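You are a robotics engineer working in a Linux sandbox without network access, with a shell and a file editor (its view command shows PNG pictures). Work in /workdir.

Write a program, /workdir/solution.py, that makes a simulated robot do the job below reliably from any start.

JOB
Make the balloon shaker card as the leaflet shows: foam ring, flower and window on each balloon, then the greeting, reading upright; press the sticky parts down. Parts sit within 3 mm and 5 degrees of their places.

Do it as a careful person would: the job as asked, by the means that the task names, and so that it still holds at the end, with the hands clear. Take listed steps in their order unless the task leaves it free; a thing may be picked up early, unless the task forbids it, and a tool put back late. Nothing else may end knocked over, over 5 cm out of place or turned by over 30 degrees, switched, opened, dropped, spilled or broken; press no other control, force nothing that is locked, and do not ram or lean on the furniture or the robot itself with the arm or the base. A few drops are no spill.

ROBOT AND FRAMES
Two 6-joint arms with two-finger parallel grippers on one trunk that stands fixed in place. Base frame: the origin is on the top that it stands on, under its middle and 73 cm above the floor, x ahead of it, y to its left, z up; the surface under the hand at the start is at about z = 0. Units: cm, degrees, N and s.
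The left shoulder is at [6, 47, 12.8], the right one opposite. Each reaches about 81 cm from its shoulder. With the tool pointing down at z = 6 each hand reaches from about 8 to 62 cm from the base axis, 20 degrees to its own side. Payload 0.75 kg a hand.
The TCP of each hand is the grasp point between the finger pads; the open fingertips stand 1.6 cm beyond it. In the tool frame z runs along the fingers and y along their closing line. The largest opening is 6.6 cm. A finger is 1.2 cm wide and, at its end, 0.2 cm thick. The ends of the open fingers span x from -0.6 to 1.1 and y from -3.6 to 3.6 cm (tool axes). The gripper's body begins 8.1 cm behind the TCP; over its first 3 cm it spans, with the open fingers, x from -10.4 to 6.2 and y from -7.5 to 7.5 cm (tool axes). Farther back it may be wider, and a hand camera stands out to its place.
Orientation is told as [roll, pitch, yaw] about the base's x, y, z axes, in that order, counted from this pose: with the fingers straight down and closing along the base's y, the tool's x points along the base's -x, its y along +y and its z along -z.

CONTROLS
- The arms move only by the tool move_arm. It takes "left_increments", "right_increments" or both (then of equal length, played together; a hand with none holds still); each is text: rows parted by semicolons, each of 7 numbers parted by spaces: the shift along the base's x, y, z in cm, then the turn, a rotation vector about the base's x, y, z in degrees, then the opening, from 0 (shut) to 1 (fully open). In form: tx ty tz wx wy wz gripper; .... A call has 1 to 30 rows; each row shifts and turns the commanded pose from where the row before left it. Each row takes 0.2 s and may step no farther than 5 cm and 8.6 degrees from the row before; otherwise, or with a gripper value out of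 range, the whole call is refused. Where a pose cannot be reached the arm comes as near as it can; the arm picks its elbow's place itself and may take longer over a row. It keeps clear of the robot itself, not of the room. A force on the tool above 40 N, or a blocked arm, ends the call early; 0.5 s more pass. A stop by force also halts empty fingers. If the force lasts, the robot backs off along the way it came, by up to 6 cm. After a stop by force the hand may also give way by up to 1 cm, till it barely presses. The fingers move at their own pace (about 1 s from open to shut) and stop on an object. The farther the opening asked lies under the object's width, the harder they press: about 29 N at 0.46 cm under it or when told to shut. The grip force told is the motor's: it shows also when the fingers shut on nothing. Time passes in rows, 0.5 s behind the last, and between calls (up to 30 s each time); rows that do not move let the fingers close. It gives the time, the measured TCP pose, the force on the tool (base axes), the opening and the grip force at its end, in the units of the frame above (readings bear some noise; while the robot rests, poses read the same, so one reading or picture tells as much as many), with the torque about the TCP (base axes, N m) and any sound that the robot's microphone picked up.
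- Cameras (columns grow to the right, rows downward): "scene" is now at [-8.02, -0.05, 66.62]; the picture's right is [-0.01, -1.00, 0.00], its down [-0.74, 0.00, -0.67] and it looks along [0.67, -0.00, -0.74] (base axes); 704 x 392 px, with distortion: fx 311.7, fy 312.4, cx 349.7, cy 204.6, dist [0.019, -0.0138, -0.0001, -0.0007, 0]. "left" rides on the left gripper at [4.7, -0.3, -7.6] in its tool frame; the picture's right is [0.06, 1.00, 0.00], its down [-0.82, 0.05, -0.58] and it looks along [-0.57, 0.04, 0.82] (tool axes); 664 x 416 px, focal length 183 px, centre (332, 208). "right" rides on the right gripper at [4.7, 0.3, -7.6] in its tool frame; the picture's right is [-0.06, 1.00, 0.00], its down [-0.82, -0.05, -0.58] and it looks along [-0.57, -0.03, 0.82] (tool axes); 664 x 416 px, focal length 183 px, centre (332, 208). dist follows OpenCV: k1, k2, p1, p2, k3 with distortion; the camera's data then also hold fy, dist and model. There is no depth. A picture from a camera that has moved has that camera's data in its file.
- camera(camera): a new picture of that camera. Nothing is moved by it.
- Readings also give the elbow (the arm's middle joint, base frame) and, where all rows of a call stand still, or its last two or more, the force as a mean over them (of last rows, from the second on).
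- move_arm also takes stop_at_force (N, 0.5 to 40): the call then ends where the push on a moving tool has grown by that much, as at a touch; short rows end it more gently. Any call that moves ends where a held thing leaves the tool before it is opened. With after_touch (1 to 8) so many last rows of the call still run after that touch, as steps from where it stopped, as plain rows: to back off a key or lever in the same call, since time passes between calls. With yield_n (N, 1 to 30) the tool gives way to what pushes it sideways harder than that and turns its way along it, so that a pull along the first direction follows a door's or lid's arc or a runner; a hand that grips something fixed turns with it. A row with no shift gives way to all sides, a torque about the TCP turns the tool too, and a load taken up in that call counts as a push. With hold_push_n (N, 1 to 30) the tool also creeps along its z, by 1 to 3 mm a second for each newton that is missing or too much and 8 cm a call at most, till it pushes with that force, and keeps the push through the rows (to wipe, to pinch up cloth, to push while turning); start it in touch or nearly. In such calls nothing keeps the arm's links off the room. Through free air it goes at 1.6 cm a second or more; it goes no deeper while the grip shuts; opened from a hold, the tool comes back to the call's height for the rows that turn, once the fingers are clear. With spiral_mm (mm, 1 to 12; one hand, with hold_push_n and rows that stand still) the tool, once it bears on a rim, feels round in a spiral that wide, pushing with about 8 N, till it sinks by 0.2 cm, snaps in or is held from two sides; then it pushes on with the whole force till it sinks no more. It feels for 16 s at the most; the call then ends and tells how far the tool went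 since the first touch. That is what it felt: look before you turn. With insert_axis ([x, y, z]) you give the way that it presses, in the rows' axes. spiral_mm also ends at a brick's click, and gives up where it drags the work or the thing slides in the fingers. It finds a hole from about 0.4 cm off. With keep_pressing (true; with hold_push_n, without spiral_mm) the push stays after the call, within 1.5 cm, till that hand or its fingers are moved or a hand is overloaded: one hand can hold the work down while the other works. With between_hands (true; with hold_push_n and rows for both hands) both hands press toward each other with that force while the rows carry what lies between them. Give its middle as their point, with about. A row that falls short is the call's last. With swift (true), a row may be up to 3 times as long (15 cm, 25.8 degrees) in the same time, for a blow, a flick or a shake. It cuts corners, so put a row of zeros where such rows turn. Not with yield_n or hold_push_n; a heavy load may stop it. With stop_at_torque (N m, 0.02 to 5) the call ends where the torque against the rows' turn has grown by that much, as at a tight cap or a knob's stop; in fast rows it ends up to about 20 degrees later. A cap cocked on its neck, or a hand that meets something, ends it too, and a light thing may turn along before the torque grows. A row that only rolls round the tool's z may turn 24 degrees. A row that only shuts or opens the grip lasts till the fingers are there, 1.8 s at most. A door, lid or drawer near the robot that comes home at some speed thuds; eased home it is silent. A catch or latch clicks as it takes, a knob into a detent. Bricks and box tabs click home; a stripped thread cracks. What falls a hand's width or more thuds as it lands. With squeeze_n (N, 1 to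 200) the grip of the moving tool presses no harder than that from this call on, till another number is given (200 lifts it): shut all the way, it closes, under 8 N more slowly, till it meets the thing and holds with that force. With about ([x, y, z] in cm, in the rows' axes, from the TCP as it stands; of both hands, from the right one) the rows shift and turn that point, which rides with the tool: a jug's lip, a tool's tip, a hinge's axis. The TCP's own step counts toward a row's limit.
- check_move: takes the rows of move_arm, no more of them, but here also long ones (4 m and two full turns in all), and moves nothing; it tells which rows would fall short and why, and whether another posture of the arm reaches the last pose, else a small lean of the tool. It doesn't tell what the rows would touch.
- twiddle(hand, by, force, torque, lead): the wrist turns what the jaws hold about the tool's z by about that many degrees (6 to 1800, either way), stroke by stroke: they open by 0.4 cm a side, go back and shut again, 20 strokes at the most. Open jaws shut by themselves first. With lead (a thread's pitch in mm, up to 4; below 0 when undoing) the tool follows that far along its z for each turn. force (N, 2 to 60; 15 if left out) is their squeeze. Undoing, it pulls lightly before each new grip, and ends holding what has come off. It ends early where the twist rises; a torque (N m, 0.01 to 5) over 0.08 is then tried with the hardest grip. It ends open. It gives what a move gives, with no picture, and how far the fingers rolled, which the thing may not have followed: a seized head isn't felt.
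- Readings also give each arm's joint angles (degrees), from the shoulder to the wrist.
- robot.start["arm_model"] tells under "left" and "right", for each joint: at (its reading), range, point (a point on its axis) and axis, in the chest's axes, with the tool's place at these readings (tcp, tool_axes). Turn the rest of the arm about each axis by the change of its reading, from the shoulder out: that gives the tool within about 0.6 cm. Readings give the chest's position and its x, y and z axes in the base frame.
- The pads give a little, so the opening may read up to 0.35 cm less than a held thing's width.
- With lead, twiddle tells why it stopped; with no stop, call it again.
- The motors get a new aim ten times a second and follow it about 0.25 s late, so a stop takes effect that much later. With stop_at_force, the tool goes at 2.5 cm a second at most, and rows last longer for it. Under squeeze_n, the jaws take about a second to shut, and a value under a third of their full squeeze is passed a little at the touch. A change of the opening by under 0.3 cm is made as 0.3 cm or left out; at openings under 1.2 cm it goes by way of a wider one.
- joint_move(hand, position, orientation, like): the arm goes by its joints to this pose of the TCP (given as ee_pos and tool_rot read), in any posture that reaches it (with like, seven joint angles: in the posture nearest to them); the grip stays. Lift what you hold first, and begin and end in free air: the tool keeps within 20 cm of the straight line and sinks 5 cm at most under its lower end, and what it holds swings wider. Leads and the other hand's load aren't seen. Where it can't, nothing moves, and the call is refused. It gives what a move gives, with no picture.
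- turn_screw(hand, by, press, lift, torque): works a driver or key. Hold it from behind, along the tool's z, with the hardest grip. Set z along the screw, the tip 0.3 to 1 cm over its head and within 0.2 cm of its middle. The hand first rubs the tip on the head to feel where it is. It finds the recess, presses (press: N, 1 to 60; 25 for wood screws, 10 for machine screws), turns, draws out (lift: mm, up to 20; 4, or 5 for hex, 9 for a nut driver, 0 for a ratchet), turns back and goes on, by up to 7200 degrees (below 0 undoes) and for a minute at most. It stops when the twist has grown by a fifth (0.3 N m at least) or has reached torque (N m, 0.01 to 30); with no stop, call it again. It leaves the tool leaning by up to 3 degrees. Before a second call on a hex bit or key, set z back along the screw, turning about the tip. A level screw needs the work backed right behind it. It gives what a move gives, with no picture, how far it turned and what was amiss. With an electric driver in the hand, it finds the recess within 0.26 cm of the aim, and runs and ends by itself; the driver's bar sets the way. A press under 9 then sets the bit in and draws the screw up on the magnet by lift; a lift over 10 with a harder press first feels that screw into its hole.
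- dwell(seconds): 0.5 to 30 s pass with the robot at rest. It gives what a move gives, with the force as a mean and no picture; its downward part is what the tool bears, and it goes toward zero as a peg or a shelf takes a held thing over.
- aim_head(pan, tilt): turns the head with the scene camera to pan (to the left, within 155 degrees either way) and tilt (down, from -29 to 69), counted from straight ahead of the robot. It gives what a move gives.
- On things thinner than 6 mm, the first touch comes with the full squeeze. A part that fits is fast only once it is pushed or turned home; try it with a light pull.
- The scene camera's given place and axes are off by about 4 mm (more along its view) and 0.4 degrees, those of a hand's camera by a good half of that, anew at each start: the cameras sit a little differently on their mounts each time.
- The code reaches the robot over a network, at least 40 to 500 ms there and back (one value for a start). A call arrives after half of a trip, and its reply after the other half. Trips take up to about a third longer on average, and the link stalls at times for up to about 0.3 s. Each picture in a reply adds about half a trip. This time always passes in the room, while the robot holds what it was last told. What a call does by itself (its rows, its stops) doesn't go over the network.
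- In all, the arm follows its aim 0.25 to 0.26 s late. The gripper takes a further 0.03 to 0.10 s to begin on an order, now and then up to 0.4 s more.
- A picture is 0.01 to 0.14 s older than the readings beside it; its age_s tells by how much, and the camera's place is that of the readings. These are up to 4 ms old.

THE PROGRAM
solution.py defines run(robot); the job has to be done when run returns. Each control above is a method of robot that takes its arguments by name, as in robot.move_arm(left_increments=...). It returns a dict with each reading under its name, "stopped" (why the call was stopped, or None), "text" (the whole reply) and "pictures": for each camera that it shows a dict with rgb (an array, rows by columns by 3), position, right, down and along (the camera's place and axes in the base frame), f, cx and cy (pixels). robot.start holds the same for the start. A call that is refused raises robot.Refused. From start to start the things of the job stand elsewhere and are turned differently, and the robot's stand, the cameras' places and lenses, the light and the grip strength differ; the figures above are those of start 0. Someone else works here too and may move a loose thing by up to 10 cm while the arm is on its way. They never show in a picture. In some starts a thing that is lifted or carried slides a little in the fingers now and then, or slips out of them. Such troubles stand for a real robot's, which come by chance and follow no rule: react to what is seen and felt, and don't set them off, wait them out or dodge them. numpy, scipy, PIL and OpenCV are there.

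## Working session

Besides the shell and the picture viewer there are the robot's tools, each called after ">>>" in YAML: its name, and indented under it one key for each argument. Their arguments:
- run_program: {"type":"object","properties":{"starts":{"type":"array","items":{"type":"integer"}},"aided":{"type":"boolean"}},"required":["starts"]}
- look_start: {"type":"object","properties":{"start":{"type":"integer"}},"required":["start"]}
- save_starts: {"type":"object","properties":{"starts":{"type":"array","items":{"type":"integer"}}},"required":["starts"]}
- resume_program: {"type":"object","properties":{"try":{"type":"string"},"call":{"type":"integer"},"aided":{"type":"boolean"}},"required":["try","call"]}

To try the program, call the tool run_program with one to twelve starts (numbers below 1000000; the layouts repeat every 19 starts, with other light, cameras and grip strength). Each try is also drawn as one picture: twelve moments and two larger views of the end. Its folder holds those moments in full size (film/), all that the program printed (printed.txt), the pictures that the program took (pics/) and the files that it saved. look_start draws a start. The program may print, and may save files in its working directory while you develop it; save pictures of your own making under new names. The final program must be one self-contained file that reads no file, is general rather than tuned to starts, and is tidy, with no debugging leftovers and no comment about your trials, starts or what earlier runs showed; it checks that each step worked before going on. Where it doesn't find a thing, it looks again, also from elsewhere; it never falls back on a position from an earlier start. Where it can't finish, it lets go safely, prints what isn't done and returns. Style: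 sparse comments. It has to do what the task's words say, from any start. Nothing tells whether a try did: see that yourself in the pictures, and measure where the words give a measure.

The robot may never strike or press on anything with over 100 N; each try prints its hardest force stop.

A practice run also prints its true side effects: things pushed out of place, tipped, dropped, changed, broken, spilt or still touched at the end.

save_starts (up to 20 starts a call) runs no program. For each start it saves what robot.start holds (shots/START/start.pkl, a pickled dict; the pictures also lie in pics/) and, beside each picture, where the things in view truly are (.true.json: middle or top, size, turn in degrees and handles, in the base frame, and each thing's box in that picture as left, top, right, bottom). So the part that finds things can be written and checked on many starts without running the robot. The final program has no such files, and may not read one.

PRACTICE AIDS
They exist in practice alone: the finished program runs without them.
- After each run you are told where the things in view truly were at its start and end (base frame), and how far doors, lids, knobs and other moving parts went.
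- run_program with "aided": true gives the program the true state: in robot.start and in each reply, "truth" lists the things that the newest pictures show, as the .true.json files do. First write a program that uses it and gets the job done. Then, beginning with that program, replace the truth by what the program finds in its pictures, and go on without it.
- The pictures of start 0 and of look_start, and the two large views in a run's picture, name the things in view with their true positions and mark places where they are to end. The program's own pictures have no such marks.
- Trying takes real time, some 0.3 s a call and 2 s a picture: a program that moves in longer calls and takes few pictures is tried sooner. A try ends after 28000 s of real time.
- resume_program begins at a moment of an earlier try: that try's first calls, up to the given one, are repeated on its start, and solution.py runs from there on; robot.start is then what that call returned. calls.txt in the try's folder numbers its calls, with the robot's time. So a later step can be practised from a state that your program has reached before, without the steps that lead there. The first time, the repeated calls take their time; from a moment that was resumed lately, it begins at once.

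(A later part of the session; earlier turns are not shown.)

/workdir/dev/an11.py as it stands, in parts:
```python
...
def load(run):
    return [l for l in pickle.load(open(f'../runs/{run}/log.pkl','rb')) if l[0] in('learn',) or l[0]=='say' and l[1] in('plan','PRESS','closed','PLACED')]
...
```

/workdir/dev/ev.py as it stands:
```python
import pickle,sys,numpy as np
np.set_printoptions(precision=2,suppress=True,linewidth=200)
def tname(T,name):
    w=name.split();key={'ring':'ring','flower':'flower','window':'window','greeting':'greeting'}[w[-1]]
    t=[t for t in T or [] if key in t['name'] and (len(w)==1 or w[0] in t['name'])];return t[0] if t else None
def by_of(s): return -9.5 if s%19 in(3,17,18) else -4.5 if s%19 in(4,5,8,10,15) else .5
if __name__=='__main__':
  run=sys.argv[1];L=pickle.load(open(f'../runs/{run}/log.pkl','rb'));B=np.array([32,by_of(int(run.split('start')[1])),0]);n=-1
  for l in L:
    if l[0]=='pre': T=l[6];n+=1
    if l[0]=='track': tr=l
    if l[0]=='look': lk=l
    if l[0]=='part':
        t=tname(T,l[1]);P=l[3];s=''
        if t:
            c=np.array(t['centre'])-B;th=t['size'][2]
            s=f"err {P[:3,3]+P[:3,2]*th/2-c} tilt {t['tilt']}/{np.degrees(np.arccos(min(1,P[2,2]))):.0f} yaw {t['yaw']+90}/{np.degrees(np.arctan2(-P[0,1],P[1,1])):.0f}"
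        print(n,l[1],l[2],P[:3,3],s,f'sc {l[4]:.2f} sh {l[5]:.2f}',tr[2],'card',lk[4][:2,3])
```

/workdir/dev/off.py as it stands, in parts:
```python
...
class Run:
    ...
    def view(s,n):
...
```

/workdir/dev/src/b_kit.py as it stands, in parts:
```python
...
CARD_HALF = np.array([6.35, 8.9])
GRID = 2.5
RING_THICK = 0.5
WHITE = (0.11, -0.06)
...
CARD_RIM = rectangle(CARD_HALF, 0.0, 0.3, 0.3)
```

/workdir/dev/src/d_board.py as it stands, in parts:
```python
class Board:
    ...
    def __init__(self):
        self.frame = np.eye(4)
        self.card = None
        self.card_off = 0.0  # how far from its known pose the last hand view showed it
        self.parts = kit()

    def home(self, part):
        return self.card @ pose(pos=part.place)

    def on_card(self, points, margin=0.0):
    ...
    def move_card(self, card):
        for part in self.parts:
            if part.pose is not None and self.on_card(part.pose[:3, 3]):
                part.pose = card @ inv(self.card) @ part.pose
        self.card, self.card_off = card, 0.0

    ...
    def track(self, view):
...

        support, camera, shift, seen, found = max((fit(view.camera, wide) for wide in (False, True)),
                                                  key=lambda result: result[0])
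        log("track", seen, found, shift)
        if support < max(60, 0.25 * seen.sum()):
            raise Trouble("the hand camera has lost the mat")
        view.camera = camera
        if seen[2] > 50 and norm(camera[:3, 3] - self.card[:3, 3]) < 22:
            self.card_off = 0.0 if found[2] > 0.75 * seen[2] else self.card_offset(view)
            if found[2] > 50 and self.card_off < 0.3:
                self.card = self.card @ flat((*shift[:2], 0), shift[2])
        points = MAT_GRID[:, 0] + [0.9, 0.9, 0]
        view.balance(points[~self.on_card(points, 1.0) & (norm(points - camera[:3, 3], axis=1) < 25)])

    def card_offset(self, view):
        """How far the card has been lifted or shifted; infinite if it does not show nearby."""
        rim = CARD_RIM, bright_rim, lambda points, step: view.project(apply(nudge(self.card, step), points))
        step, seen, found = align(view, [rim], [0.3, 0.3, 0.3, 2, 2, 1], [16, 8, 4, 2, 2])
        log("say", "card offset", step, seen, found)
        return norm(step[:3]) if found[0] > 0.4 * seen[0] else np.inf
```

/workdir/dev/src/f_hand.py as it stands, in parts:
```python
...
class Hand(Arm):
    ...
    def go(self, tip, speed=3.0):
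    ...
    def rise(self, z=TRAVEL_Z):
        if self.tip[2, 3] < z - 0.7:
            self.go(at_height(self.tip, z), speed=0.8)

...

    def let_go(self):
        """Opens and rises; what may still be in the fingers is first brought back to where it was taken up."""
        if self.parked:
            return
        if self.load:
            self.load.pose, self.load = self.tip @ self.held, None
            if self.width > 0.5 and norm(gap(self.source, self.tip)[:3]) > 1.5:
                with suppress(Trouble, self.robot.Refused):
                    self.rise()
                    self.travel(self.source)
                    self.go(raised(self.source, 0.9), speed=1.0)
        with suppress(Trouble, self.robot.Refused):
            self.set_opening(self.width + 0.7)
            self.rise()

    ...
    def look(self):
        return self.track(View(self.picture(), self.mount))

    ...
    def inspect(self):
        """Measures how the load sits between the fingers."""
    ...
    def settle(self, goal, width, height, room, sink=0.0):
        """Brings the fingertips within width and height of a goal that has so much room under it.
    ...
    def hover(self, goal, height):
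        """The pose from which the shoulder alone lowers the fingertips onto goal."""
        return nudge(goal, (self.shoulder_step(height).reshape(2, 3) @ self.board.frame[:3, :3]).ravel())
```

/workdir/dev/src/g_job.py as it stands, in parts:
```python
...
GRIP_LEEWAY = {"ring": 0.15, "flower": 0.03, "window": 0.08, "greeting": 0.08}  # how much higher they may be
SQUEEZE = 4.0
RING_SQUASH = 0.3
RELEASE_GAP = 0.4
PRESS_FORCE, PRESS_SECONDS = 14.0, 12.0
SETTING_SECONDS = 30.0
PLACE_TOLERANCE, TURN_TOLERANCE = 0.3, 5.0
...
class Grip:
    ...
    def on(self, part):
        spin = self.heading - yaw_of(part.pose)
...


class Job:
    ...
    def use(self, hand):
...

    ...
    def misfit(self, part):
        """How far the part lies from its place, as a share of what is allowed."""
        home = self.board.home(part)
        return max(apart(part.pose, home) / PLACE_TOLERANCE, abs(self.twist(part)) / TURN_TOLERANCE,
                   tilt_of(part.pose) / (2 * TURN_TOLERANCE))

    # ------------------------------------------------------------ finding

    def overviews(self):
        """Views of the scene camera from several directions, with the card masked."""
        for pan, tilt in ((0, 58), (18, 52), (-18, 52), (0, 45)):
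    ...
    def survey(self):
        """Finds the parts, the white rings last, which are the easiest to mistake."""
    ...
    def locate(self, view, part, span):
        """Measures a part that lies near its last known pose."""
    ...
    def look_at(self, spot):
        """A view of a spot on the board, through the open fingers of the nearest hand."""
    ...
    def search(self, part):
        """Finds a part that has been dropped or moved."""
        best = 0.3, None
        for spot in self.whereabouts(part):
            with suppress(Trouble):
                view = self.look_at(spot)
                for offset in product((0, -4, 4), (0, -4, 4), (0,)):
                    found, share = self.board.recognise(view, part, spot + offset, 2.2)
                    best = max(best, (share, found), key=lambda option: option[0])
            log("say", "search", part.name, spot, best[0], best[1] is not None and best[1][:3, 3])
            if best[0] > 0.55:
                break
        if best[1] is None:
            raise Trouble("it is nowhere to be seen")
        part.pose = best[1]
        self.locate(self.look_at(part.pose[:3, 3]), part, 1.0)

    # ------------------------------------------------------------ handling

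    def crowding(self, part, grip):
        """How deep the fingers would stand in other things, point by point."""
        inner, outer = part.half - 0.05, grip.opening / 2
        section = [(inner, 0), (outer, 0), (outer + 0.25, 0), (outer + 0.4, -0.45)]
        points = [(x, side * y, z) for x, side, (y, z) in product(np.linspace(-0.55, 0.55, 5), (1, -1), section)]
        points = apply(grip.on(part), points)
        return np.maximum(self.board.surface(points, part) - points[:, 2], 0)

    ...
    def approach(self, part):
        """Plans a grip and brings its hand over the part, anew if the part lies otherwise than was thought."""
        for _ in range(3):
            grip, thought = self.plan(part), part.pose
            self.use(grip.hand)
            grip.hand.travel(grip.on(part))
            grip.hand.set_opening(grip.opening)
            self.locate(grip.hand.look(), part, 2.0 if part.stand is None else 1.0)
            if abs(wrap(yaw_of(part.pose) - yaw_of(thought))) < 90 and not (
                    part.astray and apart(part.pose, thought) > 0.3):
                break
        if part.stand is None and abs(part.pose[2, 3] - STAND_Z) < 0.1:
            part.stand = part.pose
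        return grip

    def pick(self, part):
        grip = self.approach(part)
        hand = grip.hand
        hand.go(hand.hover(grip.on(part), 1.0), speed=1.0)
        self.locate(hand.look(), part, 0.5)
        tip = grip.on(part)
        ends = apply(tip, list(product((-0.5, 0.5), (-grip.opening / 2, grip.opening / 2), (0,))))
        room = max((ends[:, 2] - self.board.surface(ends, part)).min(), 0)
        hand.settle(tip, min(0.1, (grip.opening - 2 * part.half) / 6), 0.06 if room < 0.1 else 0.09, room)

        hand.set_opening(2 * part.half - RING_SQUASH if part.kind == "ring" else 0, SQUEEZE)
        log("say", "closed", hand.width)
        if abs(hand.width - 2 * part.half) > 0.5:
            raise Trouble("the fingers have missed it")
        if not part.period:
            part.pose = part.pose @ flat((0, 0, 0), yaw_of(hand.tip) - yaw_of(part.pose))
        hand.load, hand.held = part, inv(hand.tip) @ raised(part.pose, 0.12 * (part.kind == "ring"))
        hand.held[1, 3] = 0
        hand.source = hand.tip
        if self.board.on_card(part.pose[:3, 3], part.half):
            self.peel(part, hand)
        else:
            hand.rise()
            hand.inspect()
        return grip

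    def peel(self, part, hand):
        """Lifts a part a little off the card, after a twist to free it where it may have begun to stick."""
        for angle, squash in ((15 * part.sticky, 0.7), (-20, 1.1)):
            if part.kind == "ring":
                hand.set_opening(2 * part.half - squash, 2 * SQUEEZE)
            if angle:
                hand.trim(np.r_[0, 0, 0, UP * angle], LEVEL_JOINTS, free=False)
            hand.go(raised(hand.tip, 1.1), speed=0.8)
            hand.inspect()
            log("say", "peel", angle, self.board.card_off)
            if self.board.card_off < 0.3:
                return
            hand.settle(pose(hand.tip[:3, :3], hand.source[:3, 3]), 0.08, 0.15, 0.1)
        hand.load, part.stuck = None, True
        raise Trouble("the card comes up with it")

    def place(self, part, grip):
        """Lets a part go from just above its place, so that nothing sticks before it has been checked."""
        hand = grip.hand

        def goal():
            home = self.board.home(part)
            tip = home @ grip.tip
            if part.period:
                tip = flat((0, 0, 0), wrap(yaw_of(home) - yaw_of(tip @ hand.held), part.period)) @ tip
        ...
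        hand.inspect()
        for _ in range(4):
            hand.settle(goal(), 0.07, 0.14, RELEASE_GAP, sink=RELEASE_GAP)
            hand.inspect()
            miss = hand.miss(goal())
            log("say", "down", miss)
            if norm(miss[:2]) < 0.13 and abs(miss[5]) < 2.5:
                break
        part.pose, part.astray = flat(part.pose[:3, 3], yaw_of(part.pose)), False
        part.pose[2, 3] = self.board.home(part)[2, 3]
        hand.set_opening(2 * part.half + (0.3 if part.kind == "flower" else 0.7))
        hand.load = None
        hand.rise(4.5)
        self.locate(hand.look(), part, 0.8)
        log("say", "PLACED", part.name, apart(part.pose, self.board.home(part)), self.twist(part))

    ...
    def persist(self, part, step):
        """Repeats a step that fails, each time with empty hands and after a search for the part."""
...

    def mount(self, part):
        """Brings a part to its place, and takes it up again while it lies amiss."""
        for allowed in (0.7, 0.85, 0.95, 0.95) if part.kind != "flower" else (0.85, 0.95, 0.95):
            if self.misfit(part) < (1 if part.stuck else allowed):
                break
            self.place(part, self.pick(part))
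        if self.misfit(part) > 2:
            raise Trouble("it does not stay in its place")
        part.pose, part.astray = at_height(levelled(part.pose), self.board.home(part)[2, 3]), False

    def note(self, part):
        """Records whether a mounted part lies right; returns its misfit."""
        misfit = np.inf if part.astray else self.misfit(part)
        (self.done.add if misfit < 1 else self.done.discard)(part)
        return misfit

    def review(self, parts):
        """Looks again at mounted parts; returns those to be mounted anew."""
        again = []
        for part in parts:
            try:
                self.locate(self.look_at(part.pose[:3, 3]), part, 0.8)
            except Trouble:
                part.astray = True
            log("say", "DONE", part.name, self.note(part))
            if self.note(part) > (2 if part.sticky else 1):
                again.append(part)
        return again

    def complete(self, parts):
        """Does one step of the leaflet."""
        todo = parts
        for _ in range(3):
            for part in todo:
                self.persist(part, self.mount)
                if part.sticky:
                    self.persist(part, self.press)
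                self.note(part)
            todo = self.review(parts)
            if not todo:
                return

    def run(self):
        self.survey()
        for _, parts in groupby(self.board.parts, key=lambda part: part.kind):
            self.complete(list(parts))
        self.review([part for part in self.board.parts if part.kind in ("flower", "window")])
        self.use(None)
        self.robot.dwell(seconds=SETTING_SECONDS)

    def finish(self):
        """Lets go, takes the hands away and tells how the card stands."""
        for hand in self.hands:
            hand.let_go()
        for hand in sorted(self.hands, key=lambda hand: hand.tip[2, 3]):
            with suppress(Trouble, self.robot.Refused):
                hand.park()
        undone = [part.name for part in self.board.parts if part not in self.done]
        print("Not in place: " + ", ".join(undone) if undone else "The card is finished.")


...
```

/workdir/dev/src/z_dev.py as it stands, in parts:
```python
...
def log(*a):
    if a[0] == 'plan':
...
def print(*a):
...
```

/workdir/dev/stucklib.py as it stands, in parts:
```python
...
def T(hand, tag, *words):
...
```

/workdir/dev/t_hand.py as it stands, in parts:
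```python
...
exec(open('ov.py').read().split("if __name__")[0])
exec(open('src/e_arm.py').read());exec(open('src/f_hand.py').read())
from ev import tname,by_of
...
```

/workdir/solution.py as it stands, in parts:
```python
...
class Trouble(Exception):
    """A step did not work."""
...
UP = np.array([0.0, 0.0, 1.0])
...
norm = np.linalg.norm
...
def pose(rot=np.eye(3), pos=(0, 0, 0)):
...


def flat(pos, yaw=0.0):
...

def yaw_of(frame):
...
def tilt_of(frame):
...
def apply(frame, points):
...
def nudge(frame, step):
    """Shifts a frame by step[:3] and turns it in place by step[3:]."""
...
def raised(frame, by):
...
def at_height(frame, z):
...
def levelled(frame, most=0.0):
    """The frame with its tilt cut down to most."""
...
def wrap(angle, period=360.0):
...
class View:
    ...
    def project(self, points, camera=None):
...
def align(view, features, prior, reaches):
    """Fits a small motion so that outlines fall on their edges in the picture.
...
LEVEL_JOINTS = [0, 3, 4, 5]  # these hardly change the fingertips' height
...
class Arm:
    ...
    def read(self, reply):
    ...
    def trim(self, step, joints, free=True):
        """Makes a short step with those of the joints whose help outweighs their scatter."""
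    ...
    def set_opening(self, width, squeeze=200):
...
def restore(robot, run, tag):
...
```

```bash
cd /workdir/dev; cat > mv2.py <<'E'
import pickle,numpy as np,sys
np.set_printoptions(precision=2,suppress=True,linewidth=200)
class U(pickle.Unpickler):
    def find_class(s,m,n):
        try: return super().find_class(m,n)
        except Exception: return type(n,(),{})
run,words,a,b=sys.argv[1:5]; words=words.split(','); n=-1
for l in U(open(f'../runs/{run}/log.pkl','rb')).load():
    if l[0]=='pre': n+=1
    if not int(a)<=n<int(b): continue
    if l[0]=='move': r=l[3];s=l[1];print(n,'w',r[s+'_gripper_width'],'f',r[s+'_finger_force'],(r['stopped'] or '')[:7],*[(t['centre'],int(t['yaw'])) for w in words for t in r.get('truth') or [] if w in t['name']])
    if l[0]=='look': print(n,'  tip',l[2][:3,3])
    if l[0]=='say' and l[1]!='  settle': print(n,'  ',*[round(x,2) if isinstance(x,float) else x for x in l[1:]])
E
python3 mv2.py 067_start404 medium,teal 90 93; echo; python3 mv2.py 067_start405 medium,teal 95 97; echo;  python3 mv2.py 067_start410 small,red 67 69; echo; python3 mv2.py 067_start407 large,printed 10 13
```

```text
90   tip [-0.13 -1.37  5.41]
90 w 6.21 f 0.0  ([32.1, -5.3, 2.1], -90) ([31.7, -5.6, 2.4], -91)
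91   tip [-0.04 -0.98  3.34]
91 w 6.21 f 0.0  ([32.1, -5.3, 2.1], -90) ([31.7, -5.6, 2.4], -91)
91 w 6.21 f 0.1  ([32.1, -5.3, 2.1], -90) ([31.7, -5.6, 2.4], -91)
91 w 6.21 f 0.0  ([32.1, -5.3, 2.1], -90) ([31.7, -5.6, 2.4], -91)
91 w 4.91 f 5.2  ([32.1, -5.3, 2.1], -90) ([31.7, -5.6, 2.4], -91)
91    closed 4.91
91 w 4.9 f 5.2  ([32.1, -5.3, 2.1], -90) ([31.8, -5.4, 2.5], -77)
91 w 4.9 f 4.5  ([32.1, -5.3, 2.1], -89) ([31.9, -5.4, 2.5], -77)
91 w 4.9 f 5.4  ([32.1, -5.4, 3.1], -90) ([31.9, -5.5, 3.4], -78)
92   tip [-0.05 -0.99  3.18]
92    peel 15 0.0
92 w 4.9 f 5.3  ([32.1, -5.4, 2.1], -90) ([31.8, -5.5, 6.3], -77)
92 w 4.9 f 5.7  ([32.1, -5.4, 2.1], -90) ([32.2, -4.9, 6.6], -47)

95   tip [ 1.11 -1.08  5.64]
95 w 5.33 f 0.1  ([32.0, -0.2, 2.1], -89) ([32.5, -0.4, 2.4], -94)
96   tip [ 1.19 -0.84  3.11]
96 w 5.33 f 0.1  ([32.0, -0.2, 2.1], -89) ([32.5, -0.4, 2.4], -94)
96 w 5.33 f 0.1  ([32.0, -0.2, 2.1], -89) ([32.5, -0.4, 2.4], -94)
96 w 5.33 f 0.2  ([32.0, -0.2, 2.1], -89) ([32.5, -0.4, 2.4], -94)
96 w 5.33 f 0.0  ([32.0, -0.2, 2.1], -89) ([32.5, -0.4, 2.4], -94)
96 w 5.33 f 0.0  ([32.0, -0.2, 2.1], -89) ([32.5, -0.4, 2.4], -94)
96 w 5.33 f 0.0  ([32.0, -0.3, 2.1], -89) ([32.5, -0.5, 2.4], -94)
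96 w 5.33 f 0.0  ([32.0, -0.3, 2.1], -89) ([32.5, -0.5, 2.4], -94)
96 w 5.33 f 0.0  ([32.0, -0.3, 2.1], -89) ([32.5, -0.5, 2.4], -94)
96 w 5.33 f 0.1  ([32.0, -0.3, 2.1], -89) ([32.5, -0.5, 2.4], -94)
96 w 4.92 f 4.0  ([32.0, -0.3, 2.1], -89) ([32.5, -0.4, 2.4], -94)
96    closed 4.92
96 w 4.92 f 3.9  ([32.0, -0.6, 2.1], -87) ([32.6, -0.6, 2.5], -80)
96 w 4.92 f 3.2  ([32.0, -0.6, 2.1], -87) ([32.6, -0.6, 2.5], -80)
96 w 4.92 f 4.1  ([32.0, -0.6, 2.1], -87) ([32.6, -0.4, 3.8], -80)

67   tip [-0.86 -5.92  6.12]
67 w 3.0 f 0.0  ([30.6, -5.4, 2.1], -90) ([31.1, -5.5, 2.0], -90)
68    card offset [-0.02 -0.02  0.04  0.01  0.13  0.14] [104.] [79]
68   tip [-0.81 -5.7   2.93]
68 w 3.0 f 0.1  ([30.6, -5.4, 2.1], -90) ([31.1, -5.5, 2.0], -90)
68 w 3.0 f 0.2  ([30.6, -5.4, 2.1], -90) ([31.1, -5.5, 2.0], -90)
68 w 3.0 f 0.3  ([30.6, -5.4, 2.1], -90) ([31.1, -5.5, 2.0], -90)
68 w 3.0 f 0.6  ([30.6, -5.4, 2.1], -90) ([31.1, -5.5, 2.0], -90)
68 w 2.17 f 5.8  ([30.4, -5.5, 2.1], -88) ([31.1, -5.4, 2.0], -90)
68    closed 2.17
68 w 2.17 f 5.6  ([30.6, -5.4, 3.4], -88) ([31.3, -5.4, 3.3], -89)

10   tip [-1.02  5.22  2.61]
10 w 6.6 f 0.2  ([30.9, 0.9, 2.1], -90) ([29.2, -4.5, 1.8], -90)
10 w 6.6 f 0.1  ([30.9, 0.9, 2.1], -90) ([29.2, -4.5, 1.8], -90)
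10 w 6.6 f 0.1  ([30.9, 0.9, 2.1], -90) ([29.2, -4.5, 1.8], -90)
10 w 6.6 f 0.1  ([30.9, 0.9, 2.1], -90) ([29.2, -4.5, 1.8], -90)
10 w 5.28 f 1.3 stopped ([30.9, 0.9, 2.1], -90) ([29.2, -4.5, 1.8], -90)
10    closed 5.28
10 w 4.92 f 3.1  ([30.9, 0.9, 2.1], -90) ([29.2, -4.5, 1.8], -90)
10 w 4.92 f 2.9 stopped ([30.9, 0.9, 2.1], -90) ([29.2, -4.5, 1.8], -90)
10 w 4.92 f 3.5  ([30.8, 0.8, 2.9], -90) ([29.2, -4.5, 2.3], -90)
11    card offset [ 0.   -0.05  0.58  3.17 -0.69 -0.01] [73.] [72]
11   tip [-1.18  5.4   2.8 ]
11    peel 15 0.59
11 w 4.92 f 3.3  ([31.0, 1.1, 3.0], -91) ([29.3, -4.3, 2.3], -91)
11 w 4.92 f 2.9  ([31.0, 1.1, 2.8], -91) ([29.3, -4.3, 2.2], -91)
11 w 4.92 f 3.0  ([31.1, 1.0, 2.7], -91) ([29.3, -4.3, 2.1], -91)
11 w 4.92 f 2.5  ([31.1, 0.9, 2.4], -91) ([29.3, -4.4, 1.9], -91)
11 w 4.92 f 3.2  ([31.0, 1.0, 2.5], -91) ([29.3, -4.4, 2.0], -91)
11 w 4.92 f 3.6  ([31.0, 1.1, 2.3], -91) ([29.3, -4.3, 1.9], -91)
11 w 4.92 f 3.6 stopped ([31.0, 0.9, 2.3], -91) ([29.3, -4.5, 1.9], -91)
11 w 4.82 f 6.6  ([31.0, 0.9, 2.3], -91) ([29.3, -4.5, 1.9], -90)
11 w 4.6 f 5.1  ([30.9, 0.9, 2.5], -103) ([29.3, -4.3, 1.9], -91)
11 w 4.6 f 5.0  ([31.0, 0.9, 2.5], -105) ([29.3, -4.3, 1.9], -91)
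11 w 4.6 f 5.1  ([30.9, 0.6, 3.3], -105) ([29.3, -4.3, 1.9], -91)
12    card offset [ 0.08  0.09  0.19  1.29 -0.13 -0.7 ] [88.] [78]
12   tip [-1.23  5.08  3.07]
12    peel -20 0.23
12 w 4.6 f 4.6  ([30.8, 0.6, 5.7], -105) ([29.3, -4.3, 1.9], -91)
12 w 4.6 f 5.2  ([31.0, 0.8, 5.8], -85) ([29.3, -4.3, 1.9], -91)
```

```bash
cd /workdir/dev; grep -v settle ../runs/067_start402/say.txt | grep -E '^(==|TROU|peel|DROP|PLACED|card off|PRESS)' | cut -c1-90 | head -40; python3 mvd.py 067_start402 | head -8; cat ../runs/067_*/say.txt | grep -E '^(DROPPED|plan|peel|TROUBLE)' | awk '/^plan/{k=($2=="greeting")?$2:$3} /^peel/{print k,$2,($3<0.3?"free":"card")} /^TROUBLE/&&!/slipped/{print}' | sort | uniq -c
```

```text
== mount large ring 4
DROPPED large ring 0.18 3.08
TROUBLE large ring it has slipped from the fingers
== search large ring 27
== mount large ring 37
peel 15 0.00
PLACED large ring 0.04 0.00
== press large ring 61
PRESS large ring 18.06
== mount medium ring 74
DROPPED medium ring 0.31 1.92
TROUBLE medium ring it has slipped from the fingers
== search medium ring 95
== mount medium ring 100
card offset [-0.01  0.06  0.75  4.18 -0.56 -0.08] [90.] [89]
peel 15 0.76
card offset [ 0.32  0.35  0.19  1.07 -0.46 -2.32] [105.] [104]
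peel -20 0.51
TROUBLE medium ring the card comes up with it
== search medium ring 126
card offset [ 0.3   0.37  0.2   1.01 -0.3  -2.15] [137.] [137]
card offset [ 0.3   0.37  0.21  1.01 -0.35 -2.16] [137.] [137]
== mount medium ring 130
card offset [ 0.29  0.35  0.19  1.09 -0.38 -2.08] [123.] [122]
card offset [ 0.3   0.36  0.2   1.1  -0.26 -2.11] [109.] [105]
card offset [ 0.36  0.32  0.19  1.15 -0.26 -2.4 ] [100.] [98]
TROUBLE medium ring it has slipped from the fingers
== search medium ring 149
card offset [ 0.36  0.32  0.2   1.2  -0.26 -2.42] [128.] [127]
card offset [ 0.36  0.33  0.2   1.09 -0.26 -2.47] [129.] [129]
== mount medium ring 155
card offset [ 0.36  0.32  0.2   1.13 -0.34 -2.42] [123.] [122]
card offset [ 0.36  0.32  0.2   1.15 -0.22 -2.41] [107.] [104]
card offset [ 0.29  0.24  0.33  0.16 -0.1  -2.04] [98.] [96]
TROUBLE medium ring it has slipped from the fingers
== search medium ring 171
card offset [ 0.29  0.24  0.33  0.12 -0.13 -2.08] [130.] [129]
card offset [ 0.3   0.22  0.35  0.02 -0.17 -2.09] [144.] [144]
card offset [ 0.3   0.21  0.37  0.27  0.01 -1.9 ] [126.] [124]
card offset [ 0.29  0.22  0.34  0.45 -0.03 -1.83] [94.] [92]
067_start402
  v 26 CARD [29.2, -9.6, 2.5] -90.0 == mount medium ring 100 closed
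  v 26 large ring [  -0.1   -0.1    0.3 -105. ] -> [  -0.1    0.     0.7 -105. ] == mount medium ring 100 closed
  v 27 CARD [29.5, -9.2, 1.9] -92.0 == mount medium ring 100 peel
  v 27 large ring [  -0.1    0.     0.7 -105. ] -> [   0.02   -0.03    0.4  -108.  ] == mount medium ring 100 peel
  v 37 CARD [29.5, -9.3, 2.1] -92.0 == mount medium ring 155 closed
  v 53 CARD [29.5, -9.3, 1.9] -92.0 == mount small ring 244 plan
  v 72 CARD [29.5, -9.1, 1.9] -92.0 == mount small ring 317 closed
      1 TROUBLE greeting the fingers have missed it
      1 TROUBLE large ring the fingers have missed it
      1 TROUBLE medium ring the card comes up with it
      1 TROUBLE red flower it is not where it was expected
      1 TROUBLE small ring it is not where it was expected
      5 TROUBLE small ring the card comes up with it
      8 flower 0 free
      6 greeting 15 free
      6 ring -20 card
      1 ring -20 free
      7 ring 15 card
     19 ring 15 free
     15 window 15 free
```

```bash
cd /workdir/dev; python3 mv2.py 067_start402 medium,printed 25 27 | cut -c1-100; python3 mv2.py 067_start402 small,printed 50 75 | grep -B6 peel | cut -c1-100 | head -32; python3 tl.py 067_start408 'teal window'; grep 'plan red' ../runs/067_start410/say.txt
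```

```text
25   tip [-0.23 -0.84  2.85]
25 w 6.0 f 0.0  ([31.9, -10.4, 2.1], -90) ([29.2, -9.5, 1.8], -90)
25 w 6.0 f 0.0  ([31.9, -10.4, 2.1], -90) ([29.2, -9.5, 1.8], -90)
25 w 4.4 f 19.3  ([31.9, -10.4, 2.1], -90) ([29.2, -9.5, 1.8], -90)
25    closed 4.4
25 w 4.28 f 3.9 stopped ([31.9, -10.4, 2.1], -90) ([29.2, -9.5, 1.8], -90)
25 w 4.16 f 5.1  ([32.0, -10.4, 2.1], -90) ([29.2, -9.5, 1.8], -90)
25 w 4.16 f 5.0  ([32.0, -10.4, 2.1], -90) ([29.2, -9.5, 1.8], -90)
25 w 4.16 f 5.2  ([31.9, -10.5, 2.8], -90) ([29.2, -9.6, 2.5], -90)
26    card offset [-0.01  0.06  0.75  4.18 -0.56 -0.08] [90.] [89]
26   tip [-0.12 -0.88  2.78]
26    peel 15 0.76
26 w 4.16 f 5.0  ([32.1, -10.3, 2.8], -91) ([29.3, -9.3, 2.5], -91)
26 w 4.16 f 4.8  ([32.0, -10.4, 2.2], -90) ([29.2, -9.5, 1.9], -90)
26 w 4.16 f 5.3  ([32.0, -10.4, 2.2], -90) ([29.2, -9.5, 1.9], -90)
26 w 4.16 f 4.9  ([32.0, -10.4, 2.2], -90) ([29.2, -9.5, 1.9], -90)
26 w 4.16 f 5.5  ([32.2, -10.3, 2.2], -92) ([29.5, -9.3, 1.9], -92)
26 w 4.16 f 5.1  ([32.2, -10.2, 2.3], -93) ([29.5, -9.2, 1.9], -92)
26 w 4.16 f 5.0  ([32.0, -10.3, 3.2], -93) ([29.5, -9.2, 1.9], -92)
65 w 3.6 f 8.0  ([31.2, -15.5, 2.1], -91) ([29.5, -9.3, 2.0], -92)
65 w 3.56 f 6.4  ([31.2, -15.6, 2.2], -77) ([29.5, -9.3, 1.9], -92)
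65 w 3.56 f 6.1  ([31.3, -15.6, 2.2], -77) ([29.5, -9.3, 1.9], -92)
65 w 3.56 f 6.3  ([31.2, -15.6, 3.1], -77) ([29.5, -9.3, 1.9], -92)
66    card offset [ 0.26  0.27  0.22  1.18 -0.02 -2.  ] [117.] [107]
66   tip [-0.8  -6.04  3.05]
66    peel 15 0.44
--
66 w 3.56 f 6.3  ([31.2, -15.5, 2.2], -77) ([29.5, -9.3, 1.9], -92)
66 w 3.56 f 6.2  ([31.2, -15.4, 2.2], -93) ([29.5, -9.3, 1.9], -92)
66 w 3.56 f 6.4  ([31.2, -15.4, 2.2], -97) ([29.5, -9.3, 1.9], -92)
66 w 3.56 f 6.3  ([31.2, -15.6, 3.3], -97) ([29.5, -9.3, 1.9], -92)
67    card offset [ 0.26  0.27  0.22  1.08 -0.23 -2.08] [121.] [120]
67   tip [-0.8  -6.01  3.18]
67    peel -20 0.43
--
71 w 3.64 f 4.3  ([30.8, -15.2, 2.1], -97) ([29.6, -9.1, 1.9], -93)
71 w 3.56 f 5.7  ([30.8, -15.0, 2.2], -83) ([29.5, -9.1, 1.9], -92)
71 w 3.56 f 6.5  ([30.8, -15.0, 2.2], -82) ([29.5, -9.1, 1.9], -92)
71 w 3.56 f 6.8  ([30.7, -14.6, 3.8], -82) ([29.5, -9.1, 1.9], -92)
72    card offset [ 0.3   0.44  0.23  1.27  0.07 -2.31] [121.] [116]
72   tip [-1.22 -4.8   3.77]
72    peel 15 0.58
--
72 w 3.56 f 6.1  ([31.0, -15.1, 2.3], -82) ([29.5, -9.1, 1.9], -92)
72 w 3.56 f 6.7  ([30.9, -15.0, 2.2], -98) ([29.5, -9.1, 1.9], -92)
72 w 3.56 f 6.5  ([30.8, -14.9, 2.2], -102) ([29.5, -9.1, 1.9], -92)
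72 w 3.56 f 6.2  ([30.7, -14.8, 3.4], -102) ([29.5, -9.1, 1.9], -92)
73    card offset [ 0.29  0.44  0.22  1.16 -0.17 -2.37] [123.] [122]
73   tip [-1.16 -5.11  3.36]
73    peel -20 0.57
== mount teal window 403
  v96 lie est [ 1.43 24.24  2.6   0.  ] sh 1.00 true [ 1.4 24.2  2.7  0.   1.8]
  v97 lie est [ 1.43 24.24  2.6   0.  ] sh 1.00 true [ 1.4 24.2  2.7  0.   1.8]
   closed 4.93
  v98 held est [ 1.39 24.27  6.24  1.  ] sh 0.99 true [ 1.4 24.2  6.3  0.   1.8]
  v99 held est [ 0.05 -0.11  5.89  1.  ] sh 0.94 true [ 0.1 -0.1  6.   1.   1.8]
   DROPPED teal window 0.19 3.32
   TROUBLE teal window it has slipped from the fingers
== search teal window 423
  v102 astray est [ 0.07 -0.19  2.06  3.  ] sh 0.82 true [ 0.  -0.2  2.4  0.   1.8]
== mount teal window 431
== press teal window 431
  v103 lie est [ 0.05 -0.24  2.3   0.  ] sh 0.86 true [ 0.  -0.2  2.4  0.   1.8]
   PRESS teal window 19.93
  v113 lie est [ 0.06 -0.26  2.3   0.  ] sh 0.87 true [ 0.  -0.3  2.4  0.   1.8]
  v135 lie est [ 0.07 -0.25  2.3   0.  ] sh 0.83 true [ 0.  -0.3  2.4  0.   1.8]
plan red flower left -67.50 8.00 -0.00 [ 0.05 -0.13  0.09] 3.00 0.00 1
plan red flower right 90.00 20.00 0.75 [0.   0.08 0.22] 3.00 0.01 1890
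```

```bash
cd /workdir/dev; cp -r src src_v67; python3 - <<'E'
def sub(f,a,b):
    s=open(f).read(); assert s.count(a)==1,(f,a,s.count(a)); open(f,'w').write(s.replace(a,b))
def cut(f,a,b,new):
    s=open(f).read(); i=s.index(a); j=s.index(b,i); open(f,'w').write(s[:i]+new+s[j:])
G='src/g_job.py'
cut(G,'    def peel(self','    def place(self','''    def peel(self, part, hand):
        """Lifts a part a little off the card; a ring, or what has stuck before, is first twisted free."""
        if part.kind == "ring":
            hand.set_opening(2 * part.half - PEEL_SQUASH, PEEL_SQUEEZE)
        if part.kind == "ring" or part.stuck:
            hand.wring(15)
        hand.go(raised(hand.tip, 1.1), speed=0.8)
        hand.inspect()
        log("say", "peel", part.stuck, self.board.card_off)
        if self.board.card_off > CARD_LIFTED:
            hand.settle(pose(hand.tip[:3, :3], hand.source[:3, 3]), 0.08, 0.15, 0.1)
            hand.load, part.stuck = None, True
            raise Trouble("the card comes up with it")

''')
sub(G,'''SQUEEZE = 4.0
RING_SQUASH = 0.3
''','''SQUEEZE, RING_SQUASH = 4.0, 0.3
PEEL_SQUEEZE, PEEL_SQUASH = 15.0, 1.1
''')
sub(G,'''        section = [(inner, 0), (outer, 0), (outer + 0.25, 0), (outer + 0.4, -0.45)]
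''','''        section = [(inner, 0), ((inner + outer) / 2, 0), (outer, 0), (outer + 0.25, 0), (outer + 0.4, -0.45)]
''')
sub(G,'''            part.stand = part.pose
        return grip

    def pick(self, part):
        grip = self.approach(part)
        hand = grip.hand
        hand.go(hand.hover(grip.on(part), 1.0), speed=1.0)
        self.locate(hand.look(), part, 0.5)
        tip = grip.on(part)
''','''            part.stand = part.pose
        grip.hand.go(grip.hand.hover(grip.on(part), 1.0), speed=1.0)
        self.locate(grip.hand.look(), part, 0.5)
        return grip

    def pick(self, part, grip):
        hand, tip = grip.hand, grip.on(part)
''')
sub(G,'''            hand.inspect()
        return grip
''','''            hand.inspect()
''')
cut(G,'    def mount(self','    def note(self','''    def mount(self, part):
        """Brings a part to its place, and takes it up again while a close look shows it amiss."""
        for allowed in (1, 1) if part.stuck else (0.8, 0.85, 0.95, 0.95):
            if self.misfit(part) < allowed:
                break
            grip = self.approach(part)
            if self.misfit(part) < allowed:
                grip.hand.rise()
                break
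            self.pick(part, grip)
            self.place(part, grip)
        if self.misfit(part) > 2:
            raise Trouble("it does not stay in its place")
        self.lay_flat(part)

''')
sub(G,'''                   tilt_of(part.pose) / (2 * TURN_TOLERANCE))
''','''                   tilt_of(part.pose) / (2 * TURN_TOLERANCE))

    def lay_flat(self, part):
        """Takes a part near its place to lie level there."""
        part.pose, part.astray = at_height(levelled(part.pose), self.board.home(part)[2, 3]), False
''')
sub(G,'''        part.pose, part.astray = flat(part.pose[:3, 3], yaw_of(part.pose)), False
        part.pose[2, 3] = self.board.home(part)[2, 3]
''','''        self.lay_flat(part)
''')
sub(G,'''        part.pose = best[1]
''','''        part.pose = best[1]
        if self.misfit(part) < 1.5:
            self.lay_flat(part)
''')
cut(G,'    def review(self','    def finish(self','''    def review(self, parts):
        """Looks again at mounted parts; returns those to be mounted anew."""
        for part in sorted(parts, key=lambda part: part.place[1]):
            try:
                self.locate(self.look_at(part.pose[:3, 3]), part, 0.8)
            except Trouble:
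                part.astray = True
            log("say", "DONE", part.name, self.note(part))
        return [part for part in parts if self.note(part) > (1.25 if part.sticky else 1)]

    def complete(self, parts, around=()):
        """Does one step of the leaflet, and checks its parts and those around them."""
        todo = parts
        for _ in range(3):
            for part in todo:
                self.persist(part, self.mount)
                if part.sticky:
                    self.persist(part, self.press)
                self.note(part)
            todo = self.review([*around, *parts])
            if not todo:
                return

    def run(self):
        self.survey()
        rings, flowers, windows, greeting = (list(parts) for _, parts in groupby(self.board.parts, lambda p: p.kind))
        self.complete(rings)
        self.complete(flowers, around=rings)
        self.complete(windows)
        self.complete(greeting)
        self.review(flowers + windows)
        self.use(None)
        self.robot.dwell(seconds=SETTING_SECONDS)

''')
sub('src/f_hand.py','''    def let_go(self):
''','''    def wring(self, angle):
        """Turns the fingers where they stand; goes on where a call ends early."""
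        goal = yaw_of(self.tip) + angle
        for _ in range(4):
            remaining = wrap(goal - yaw_of(self.tip))
            if abs(remaining) > 4:
                self.trim(np.r_[0, 0, 0, UP * remaining], LEVEL_JOINTS, free=False)

    def let_go(self):
''')
D='src/d_board.py'
sub(D,'''            self.card_off = 0.0 if found[2] > 0.75 * seen[2] else self.card_offset(view)
            if found[2] > 50 and self.card_off < 0.3:
                self.card = self.card @ flat((*shift[:2], 0), shift[2])
''','''            self.card_off = 0.0
            if found[2] < 0.75 * seen[2]:
                self.follow_card(view)
            elif found[2] > 50:
                self.card = self.card @ flat((*shift[:2], 0), shift[2])
''')
cut(D,'    def card_offset','\n\n# -----' if False else 'else np.inf','''    def follow_card(self, view):
        """Measures a card that has left its known pose, and goes along with it unless it is being lifted."""
        rim = CARD_RIM, bright_rim, lambda points, step: view.project(apply(nudge(self.card, step), points))
        step, seen, found = align(view, [rim], [0.3, 0.3, 0.3, 2, 2, 1], [16, 8, 4, 2, 2])
        log("say", "card offset", step, seen, found)
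        self.card_off = step[2] if found[0] > 0.4 * seen[0] ''')
sub(D,'''else np.inf
''','''else np.inf
        if self.card_off < CARD_LIFTED and norm(step[:2]) > 0.15:
            self.move_card(nudge(self.card, step * [1, 1, 0, 0, 0, 1]))
''')
sub(D,'''# how far from its known pose the last hand view showed it''','''# how high the last hand view showed it lifted; infinite if it did not show''')
sub('src/b_kit.py','''GRID = 2.5
''','''CARD_LIFTED = 0.35
GRID = 2.5
''')
E
tail -22 src/d_board.py; mv AMISS.txt AMISS.off
cat > EXP.py <<'E'
exec(open('/workdir/dev/stucklib.py').read())
run, tag, name = eval(open('/workdir/dev/ARG.txt').read())
job = restore(robot, run, tag)
P = {p.name: p for p in job.board.parts}
part = P[name]; W = (name[:4], 'printed')
grip = job.approach(part); hand = grip.hand
print('misfit', job.misfit(part))
try:
    job.pick(part, grip); T(hand, 'peeled', *W)
    job.place(part, grip); T(hand, 'placed', *W)
except Trouble as t: T(hand, f'Trouble {t}', *W)
E
echo "'067_start407','mount large ring 37','large ring'" > ARG.txt; cat src/[a-z]_*.py > ../solution.py; python3 -m py_compile ../solution.py
```

```text
                                                  key=lambda result: result[0])
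        log("track", seen, found, shift)
        if support < max(60, 0.25 * seen.sum()):
            raise Trouble("the hand camera has lost the mat")
        view.camera = camera
        if seen[2] > 50 and norm(camera[:3, 3] - self.card[:3, 3]) < 22:
            self.card_off = 0.0
            if found[2] < 0.75 * seen[2]:
                self.follow_card(view)
            elif found[2] > 50:
                self.card = self.card @ flat((*shift[:2], 0), shift[2])
        points = MAT_GRID[:, 0] + [0.9, 0.9, 0]
        view.balance(points[~self.on_card(points, 1.0) & (norm(points - camera[:3, 3], axis=1) < 25)])

    def follow_card(self, view):
        """Measures a card that has left its known pose, and goes along with it unless it is being lifted."""
        rim = CARD_RIM, bright_rim, lambda points, step: view.project(apply(nudge(self.card, step), points))
        step, seen, found = align(view, [rim], [0.3, 0.3, 0.3, 2, 2, 1], [16, 8, 4, 2, 2])
        log("say", "card offset", step, seen, found)
        self.card_off = step[2] if found[0] > 0.4 * seen[0] else np.inf
        if self.card_off < CARD_LIFTED and norm(step[:2]) > 0.15:
            self.move_card(nudge(self.card, step * [1, 1, 0, 0, 0, 1]))
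```

>>> resume_program:
  try: "067_start407"
  call: 37
  aided: true

```text
start 407: the program ran to its end; ended at 127 s after 26 calls; force stops 0; side effects: none; picture: runs/068_start407/film.png
truly, at the start (base frame, cm): large sticky foam ring middle [33.5, 10.5, 2.9], turned -90.0 degrees; gold flower charm middle [25.5, 26.0, 2.8], turned -90.0 degrees; pink balloon window middle [33.5, -28.0, 2.7], turned -90.0 degrees; medium sticky foam ring middle [25.5, -19.5, 2.9], turned -90.0 degrees; purple flower charm middle [33.5, -35.0, 2.8], turned -90.0 degrees; teal balloon window middle [33.5, 19.0, 2.7], turned -90.0 degrees; small sticky foam ring middle [25.5, 18.0, 2.9], turned -90.0 degrees; red flower charm middle [33.5, 26.0, 2.8], turned -90.0 degrees; orange balloon window middle [33.5, -19.5, 2.7], turned -90.0 degrees; blue greeting strip middle [25.5, -30.7, 2.8], turned -90.0 degrees; printed balloon card middle [29.2, -4.5, 1.8], turned -90.0 degrees; shaker card board middle [32.0, -4.5, 1.4], turned -90.0 degrees; shaker card leaflet middle [59.0, -6.6, 13.3], turned -97.0 degrees
truly, at the end (base frame, cm): large sticky foam ring middle [31.1, 0.7, 2.1], turned -104.0 degrees; gold flower charm middle [25.5, 26.0, 2.8], turned -90.0 degrees; pink balloon window middle [33.5, -28.0, 2.7], turned -90.0 degrees; medium sticky foam ring middle [25.5, -19.5, 2.9], turned -90.0 degrees; purple flower charm middle [33.5, -35.0, 2.8], turned -90.0 degrees; teal balloon window middle [33.5, 19.0, 2.7], turned -90.0 degrees; small sticky foam ring middle [25.5, 18.0, 2.9], turned -90.0 degrees; red flower charm middle [33.5, 26.0, 2.8], turned -90.0 degrees; orange balloon window middle [33.5, -19.5, 2.7], turned -90.0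 degrees; blue greeting strip middle [25.5, -30.7, 2.8], turned -90.0 degrees; printed balloon card middle [29.2, -4.5, 1.8], turned -90.0 degrees; shaker card board middle [32.0, -4.5, 1.4], turned -90.0 degrees; yellow t-shirt middle [33.5, 46.6, 2.8], its own corners (two of the hem, then the upper outer ends) [[39.8, 44.8, 0.2], [36.9, 53.5, 0.2], [33.9, 56.2, 0.1], [37.9, 38.4, 0.1]], the middle of its top edge [23.5, 48.7, 0.2], 21% lying open; shaker card leaflet middle [59.0, -6.6, 13.3], turned -97.0 degrees
misfit 1.1498721859815728
peeled w 4.56 f 5.3 tipz 2.78 off 0.00 [('large ', [30.6, 0.8, 2.7], -90.0, 1), ('printe', [29.2, -4.5, 1.8], -90.0, 0)]
placed w 6.28 f 0.0 tipz 4.43 off 0.00 [('large ', [31.1, 0.7, 2.1], -104.0, 0), ('printe', [29.2, -4.5, 1.8], -90.0, 0)]
```

```bash
cd /workdir/dev; ls; wc -l src/*.py; ls runs 2>/dev/null | tail -5; ls ../runs | tail -8
```

```text
AMISS.off
ARG.txt
DROP.off
EXP.py
QUEUE.txt
an1.py
an10.py
an11.py
an12.py
an13.py
an2.py
an3.py
an4.py
an5.py
an6.py
an7.py
an8.py
an9.py
arm.py
card.npy
clean.sh
clean_v58.py
col.py
devlog.py
ev.py
exp1.py
exp2.py
exp3.py
exp4.py
explib.py
fing.py
hand0.py
kin.py
lint.py
lk.py
m2.py
mont.py
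mos.py
mv.py
mv2.py
mvd.py
mvs.py
off.py
ov.py
parts.npy
picks.py
rect0.py
rect1.py
sc2.py
sc3.py
score.py
slides.py
src
src_v20
src_v27
src_v33
src_v56
src_v58
src_v67
stucklib.py
t1.py
t10.py
t11.py
t12.py
t13.py
t14.py
t15.py
t16.py
t2.py
t3.py
t4.py
t5.py
t6.py
t7.py
t8.py
t9.py
t_card.py
t_fl.py
t_fl2.py
t_fl3.py
t_hand.py
t_ring.py
t_scene.py
t_sq.py
tint.py
tl.py
tr.py
trace.py
trk.py
vis.py
  112 src/a_geom.py
  108 src/b_kit.py
  236 src/c_vision.py
  158 src/d_board.py
  192 src/e_arm.py
  186 src/f_hand.py
  389 src/g_job.py
  130 src/z_dev.py
 1511 total
067_start404
067_start405
067_start406
067_start407
067_start408
067_start409
067_start410
068_start407
```

```bash
cd /workdir/dev; cat clean.sh; cat lint.py; cat EXP.py; cat ARG.txt
```

```text
#!/bin/sh
cd /workdir/dev
cat src/[a-g]_*.py | grep -v '^ *log(' > ../solution.py
import ast,collections,builtins
src=open('/workdir/solution.py').read(); t=ast.parse(src)
loads=collections.Counter()
for n in ast.walk(t):
    if isinstance(n,ast.Name) and isinstance(n.ctx,ast.Load): loads[n.id]+=1
    if isinstance(n,ast.Attribute) and isinstance(n.ctx,ast.Load): loads[n.attr]+=1
defined=set(dir(builtins))
for n in ast.walk(t):
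    if isinstance(n,(ast.FunctionDef,ast.ClassDef)):
        defined.add(n.name)
        if not loads[n.name] and not n.name.startswith('__'): print('unused def',n.name)
    if isinstance(n,ast.arg): defined.add(n.arg)
    if isinstance(n,ast.alias):
        defined.add(n.asname or n.name)
        if not loads[n.asname or n.name]: print('unused import',n.name)
    if isinstance(n,ast.ExceptHandler) and n.name: defined.add(n.name)
    if isinstance(n,ast.Name) and isinstance(n.ctx,ast.Store): defined.add(n.id)
    if isinstance(n,ast.Attribute) and isinstance(n.ctx,ast.Store) and not loads[n.attr]: print('unused attr',n.attr)
for n in ast.walk(t):
    if isinstance(n,ast.Name) and isinstance(n.ctx,ast.Load) and n.id not in defined: print('undefined',n.id,n.lineno)
for n in t.body:
    if isinstance(n,ast.Assign):
        for x in ast.walk(n):
            if isinstance(x,ast.Name) and isinstance(x.ctx,ast.Store) and not loads[x.id]: print('unused global',x.id)
for f in ast.walk(t):
    if isinstance(f,ast.FunctionDef):
        st={x.id for x in ast.walk(f) if isinstance(x,ast.Name) and isinstance(x.ctx,ast.Store)}|{a.arg for a in f.args.args}
        ld={x.id for x in ast.walk(f) if isinstance(x,ast.Name) and isinstance(x.ctx,ast.Load)}
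        u=st-ld-{'_','self'}
        if u: print('unused local',f.name,u)
exec(open('/workdir/dev/stucklib.py').read())
run, tag, name = eval(open('/workdir/dev/ARG.txt').read())
job = restore(robot, run, tag)
P = {p.name: p for p in job.board.parts}
part = P[name]; W = (name[:4], 'printed')
grip = job.approach(part); hand = grip.hand
print('misfit', job.misfit(part))
try:
    job.pick(part, grip); T(hand, 'peeled', *W)
    job.place(part, grip); T(hand, 'placed', *W)
except Trouble as t: T(hand, f'Trouble {t}', *W)
'067_start407','mount large ring 37','large ring'
```

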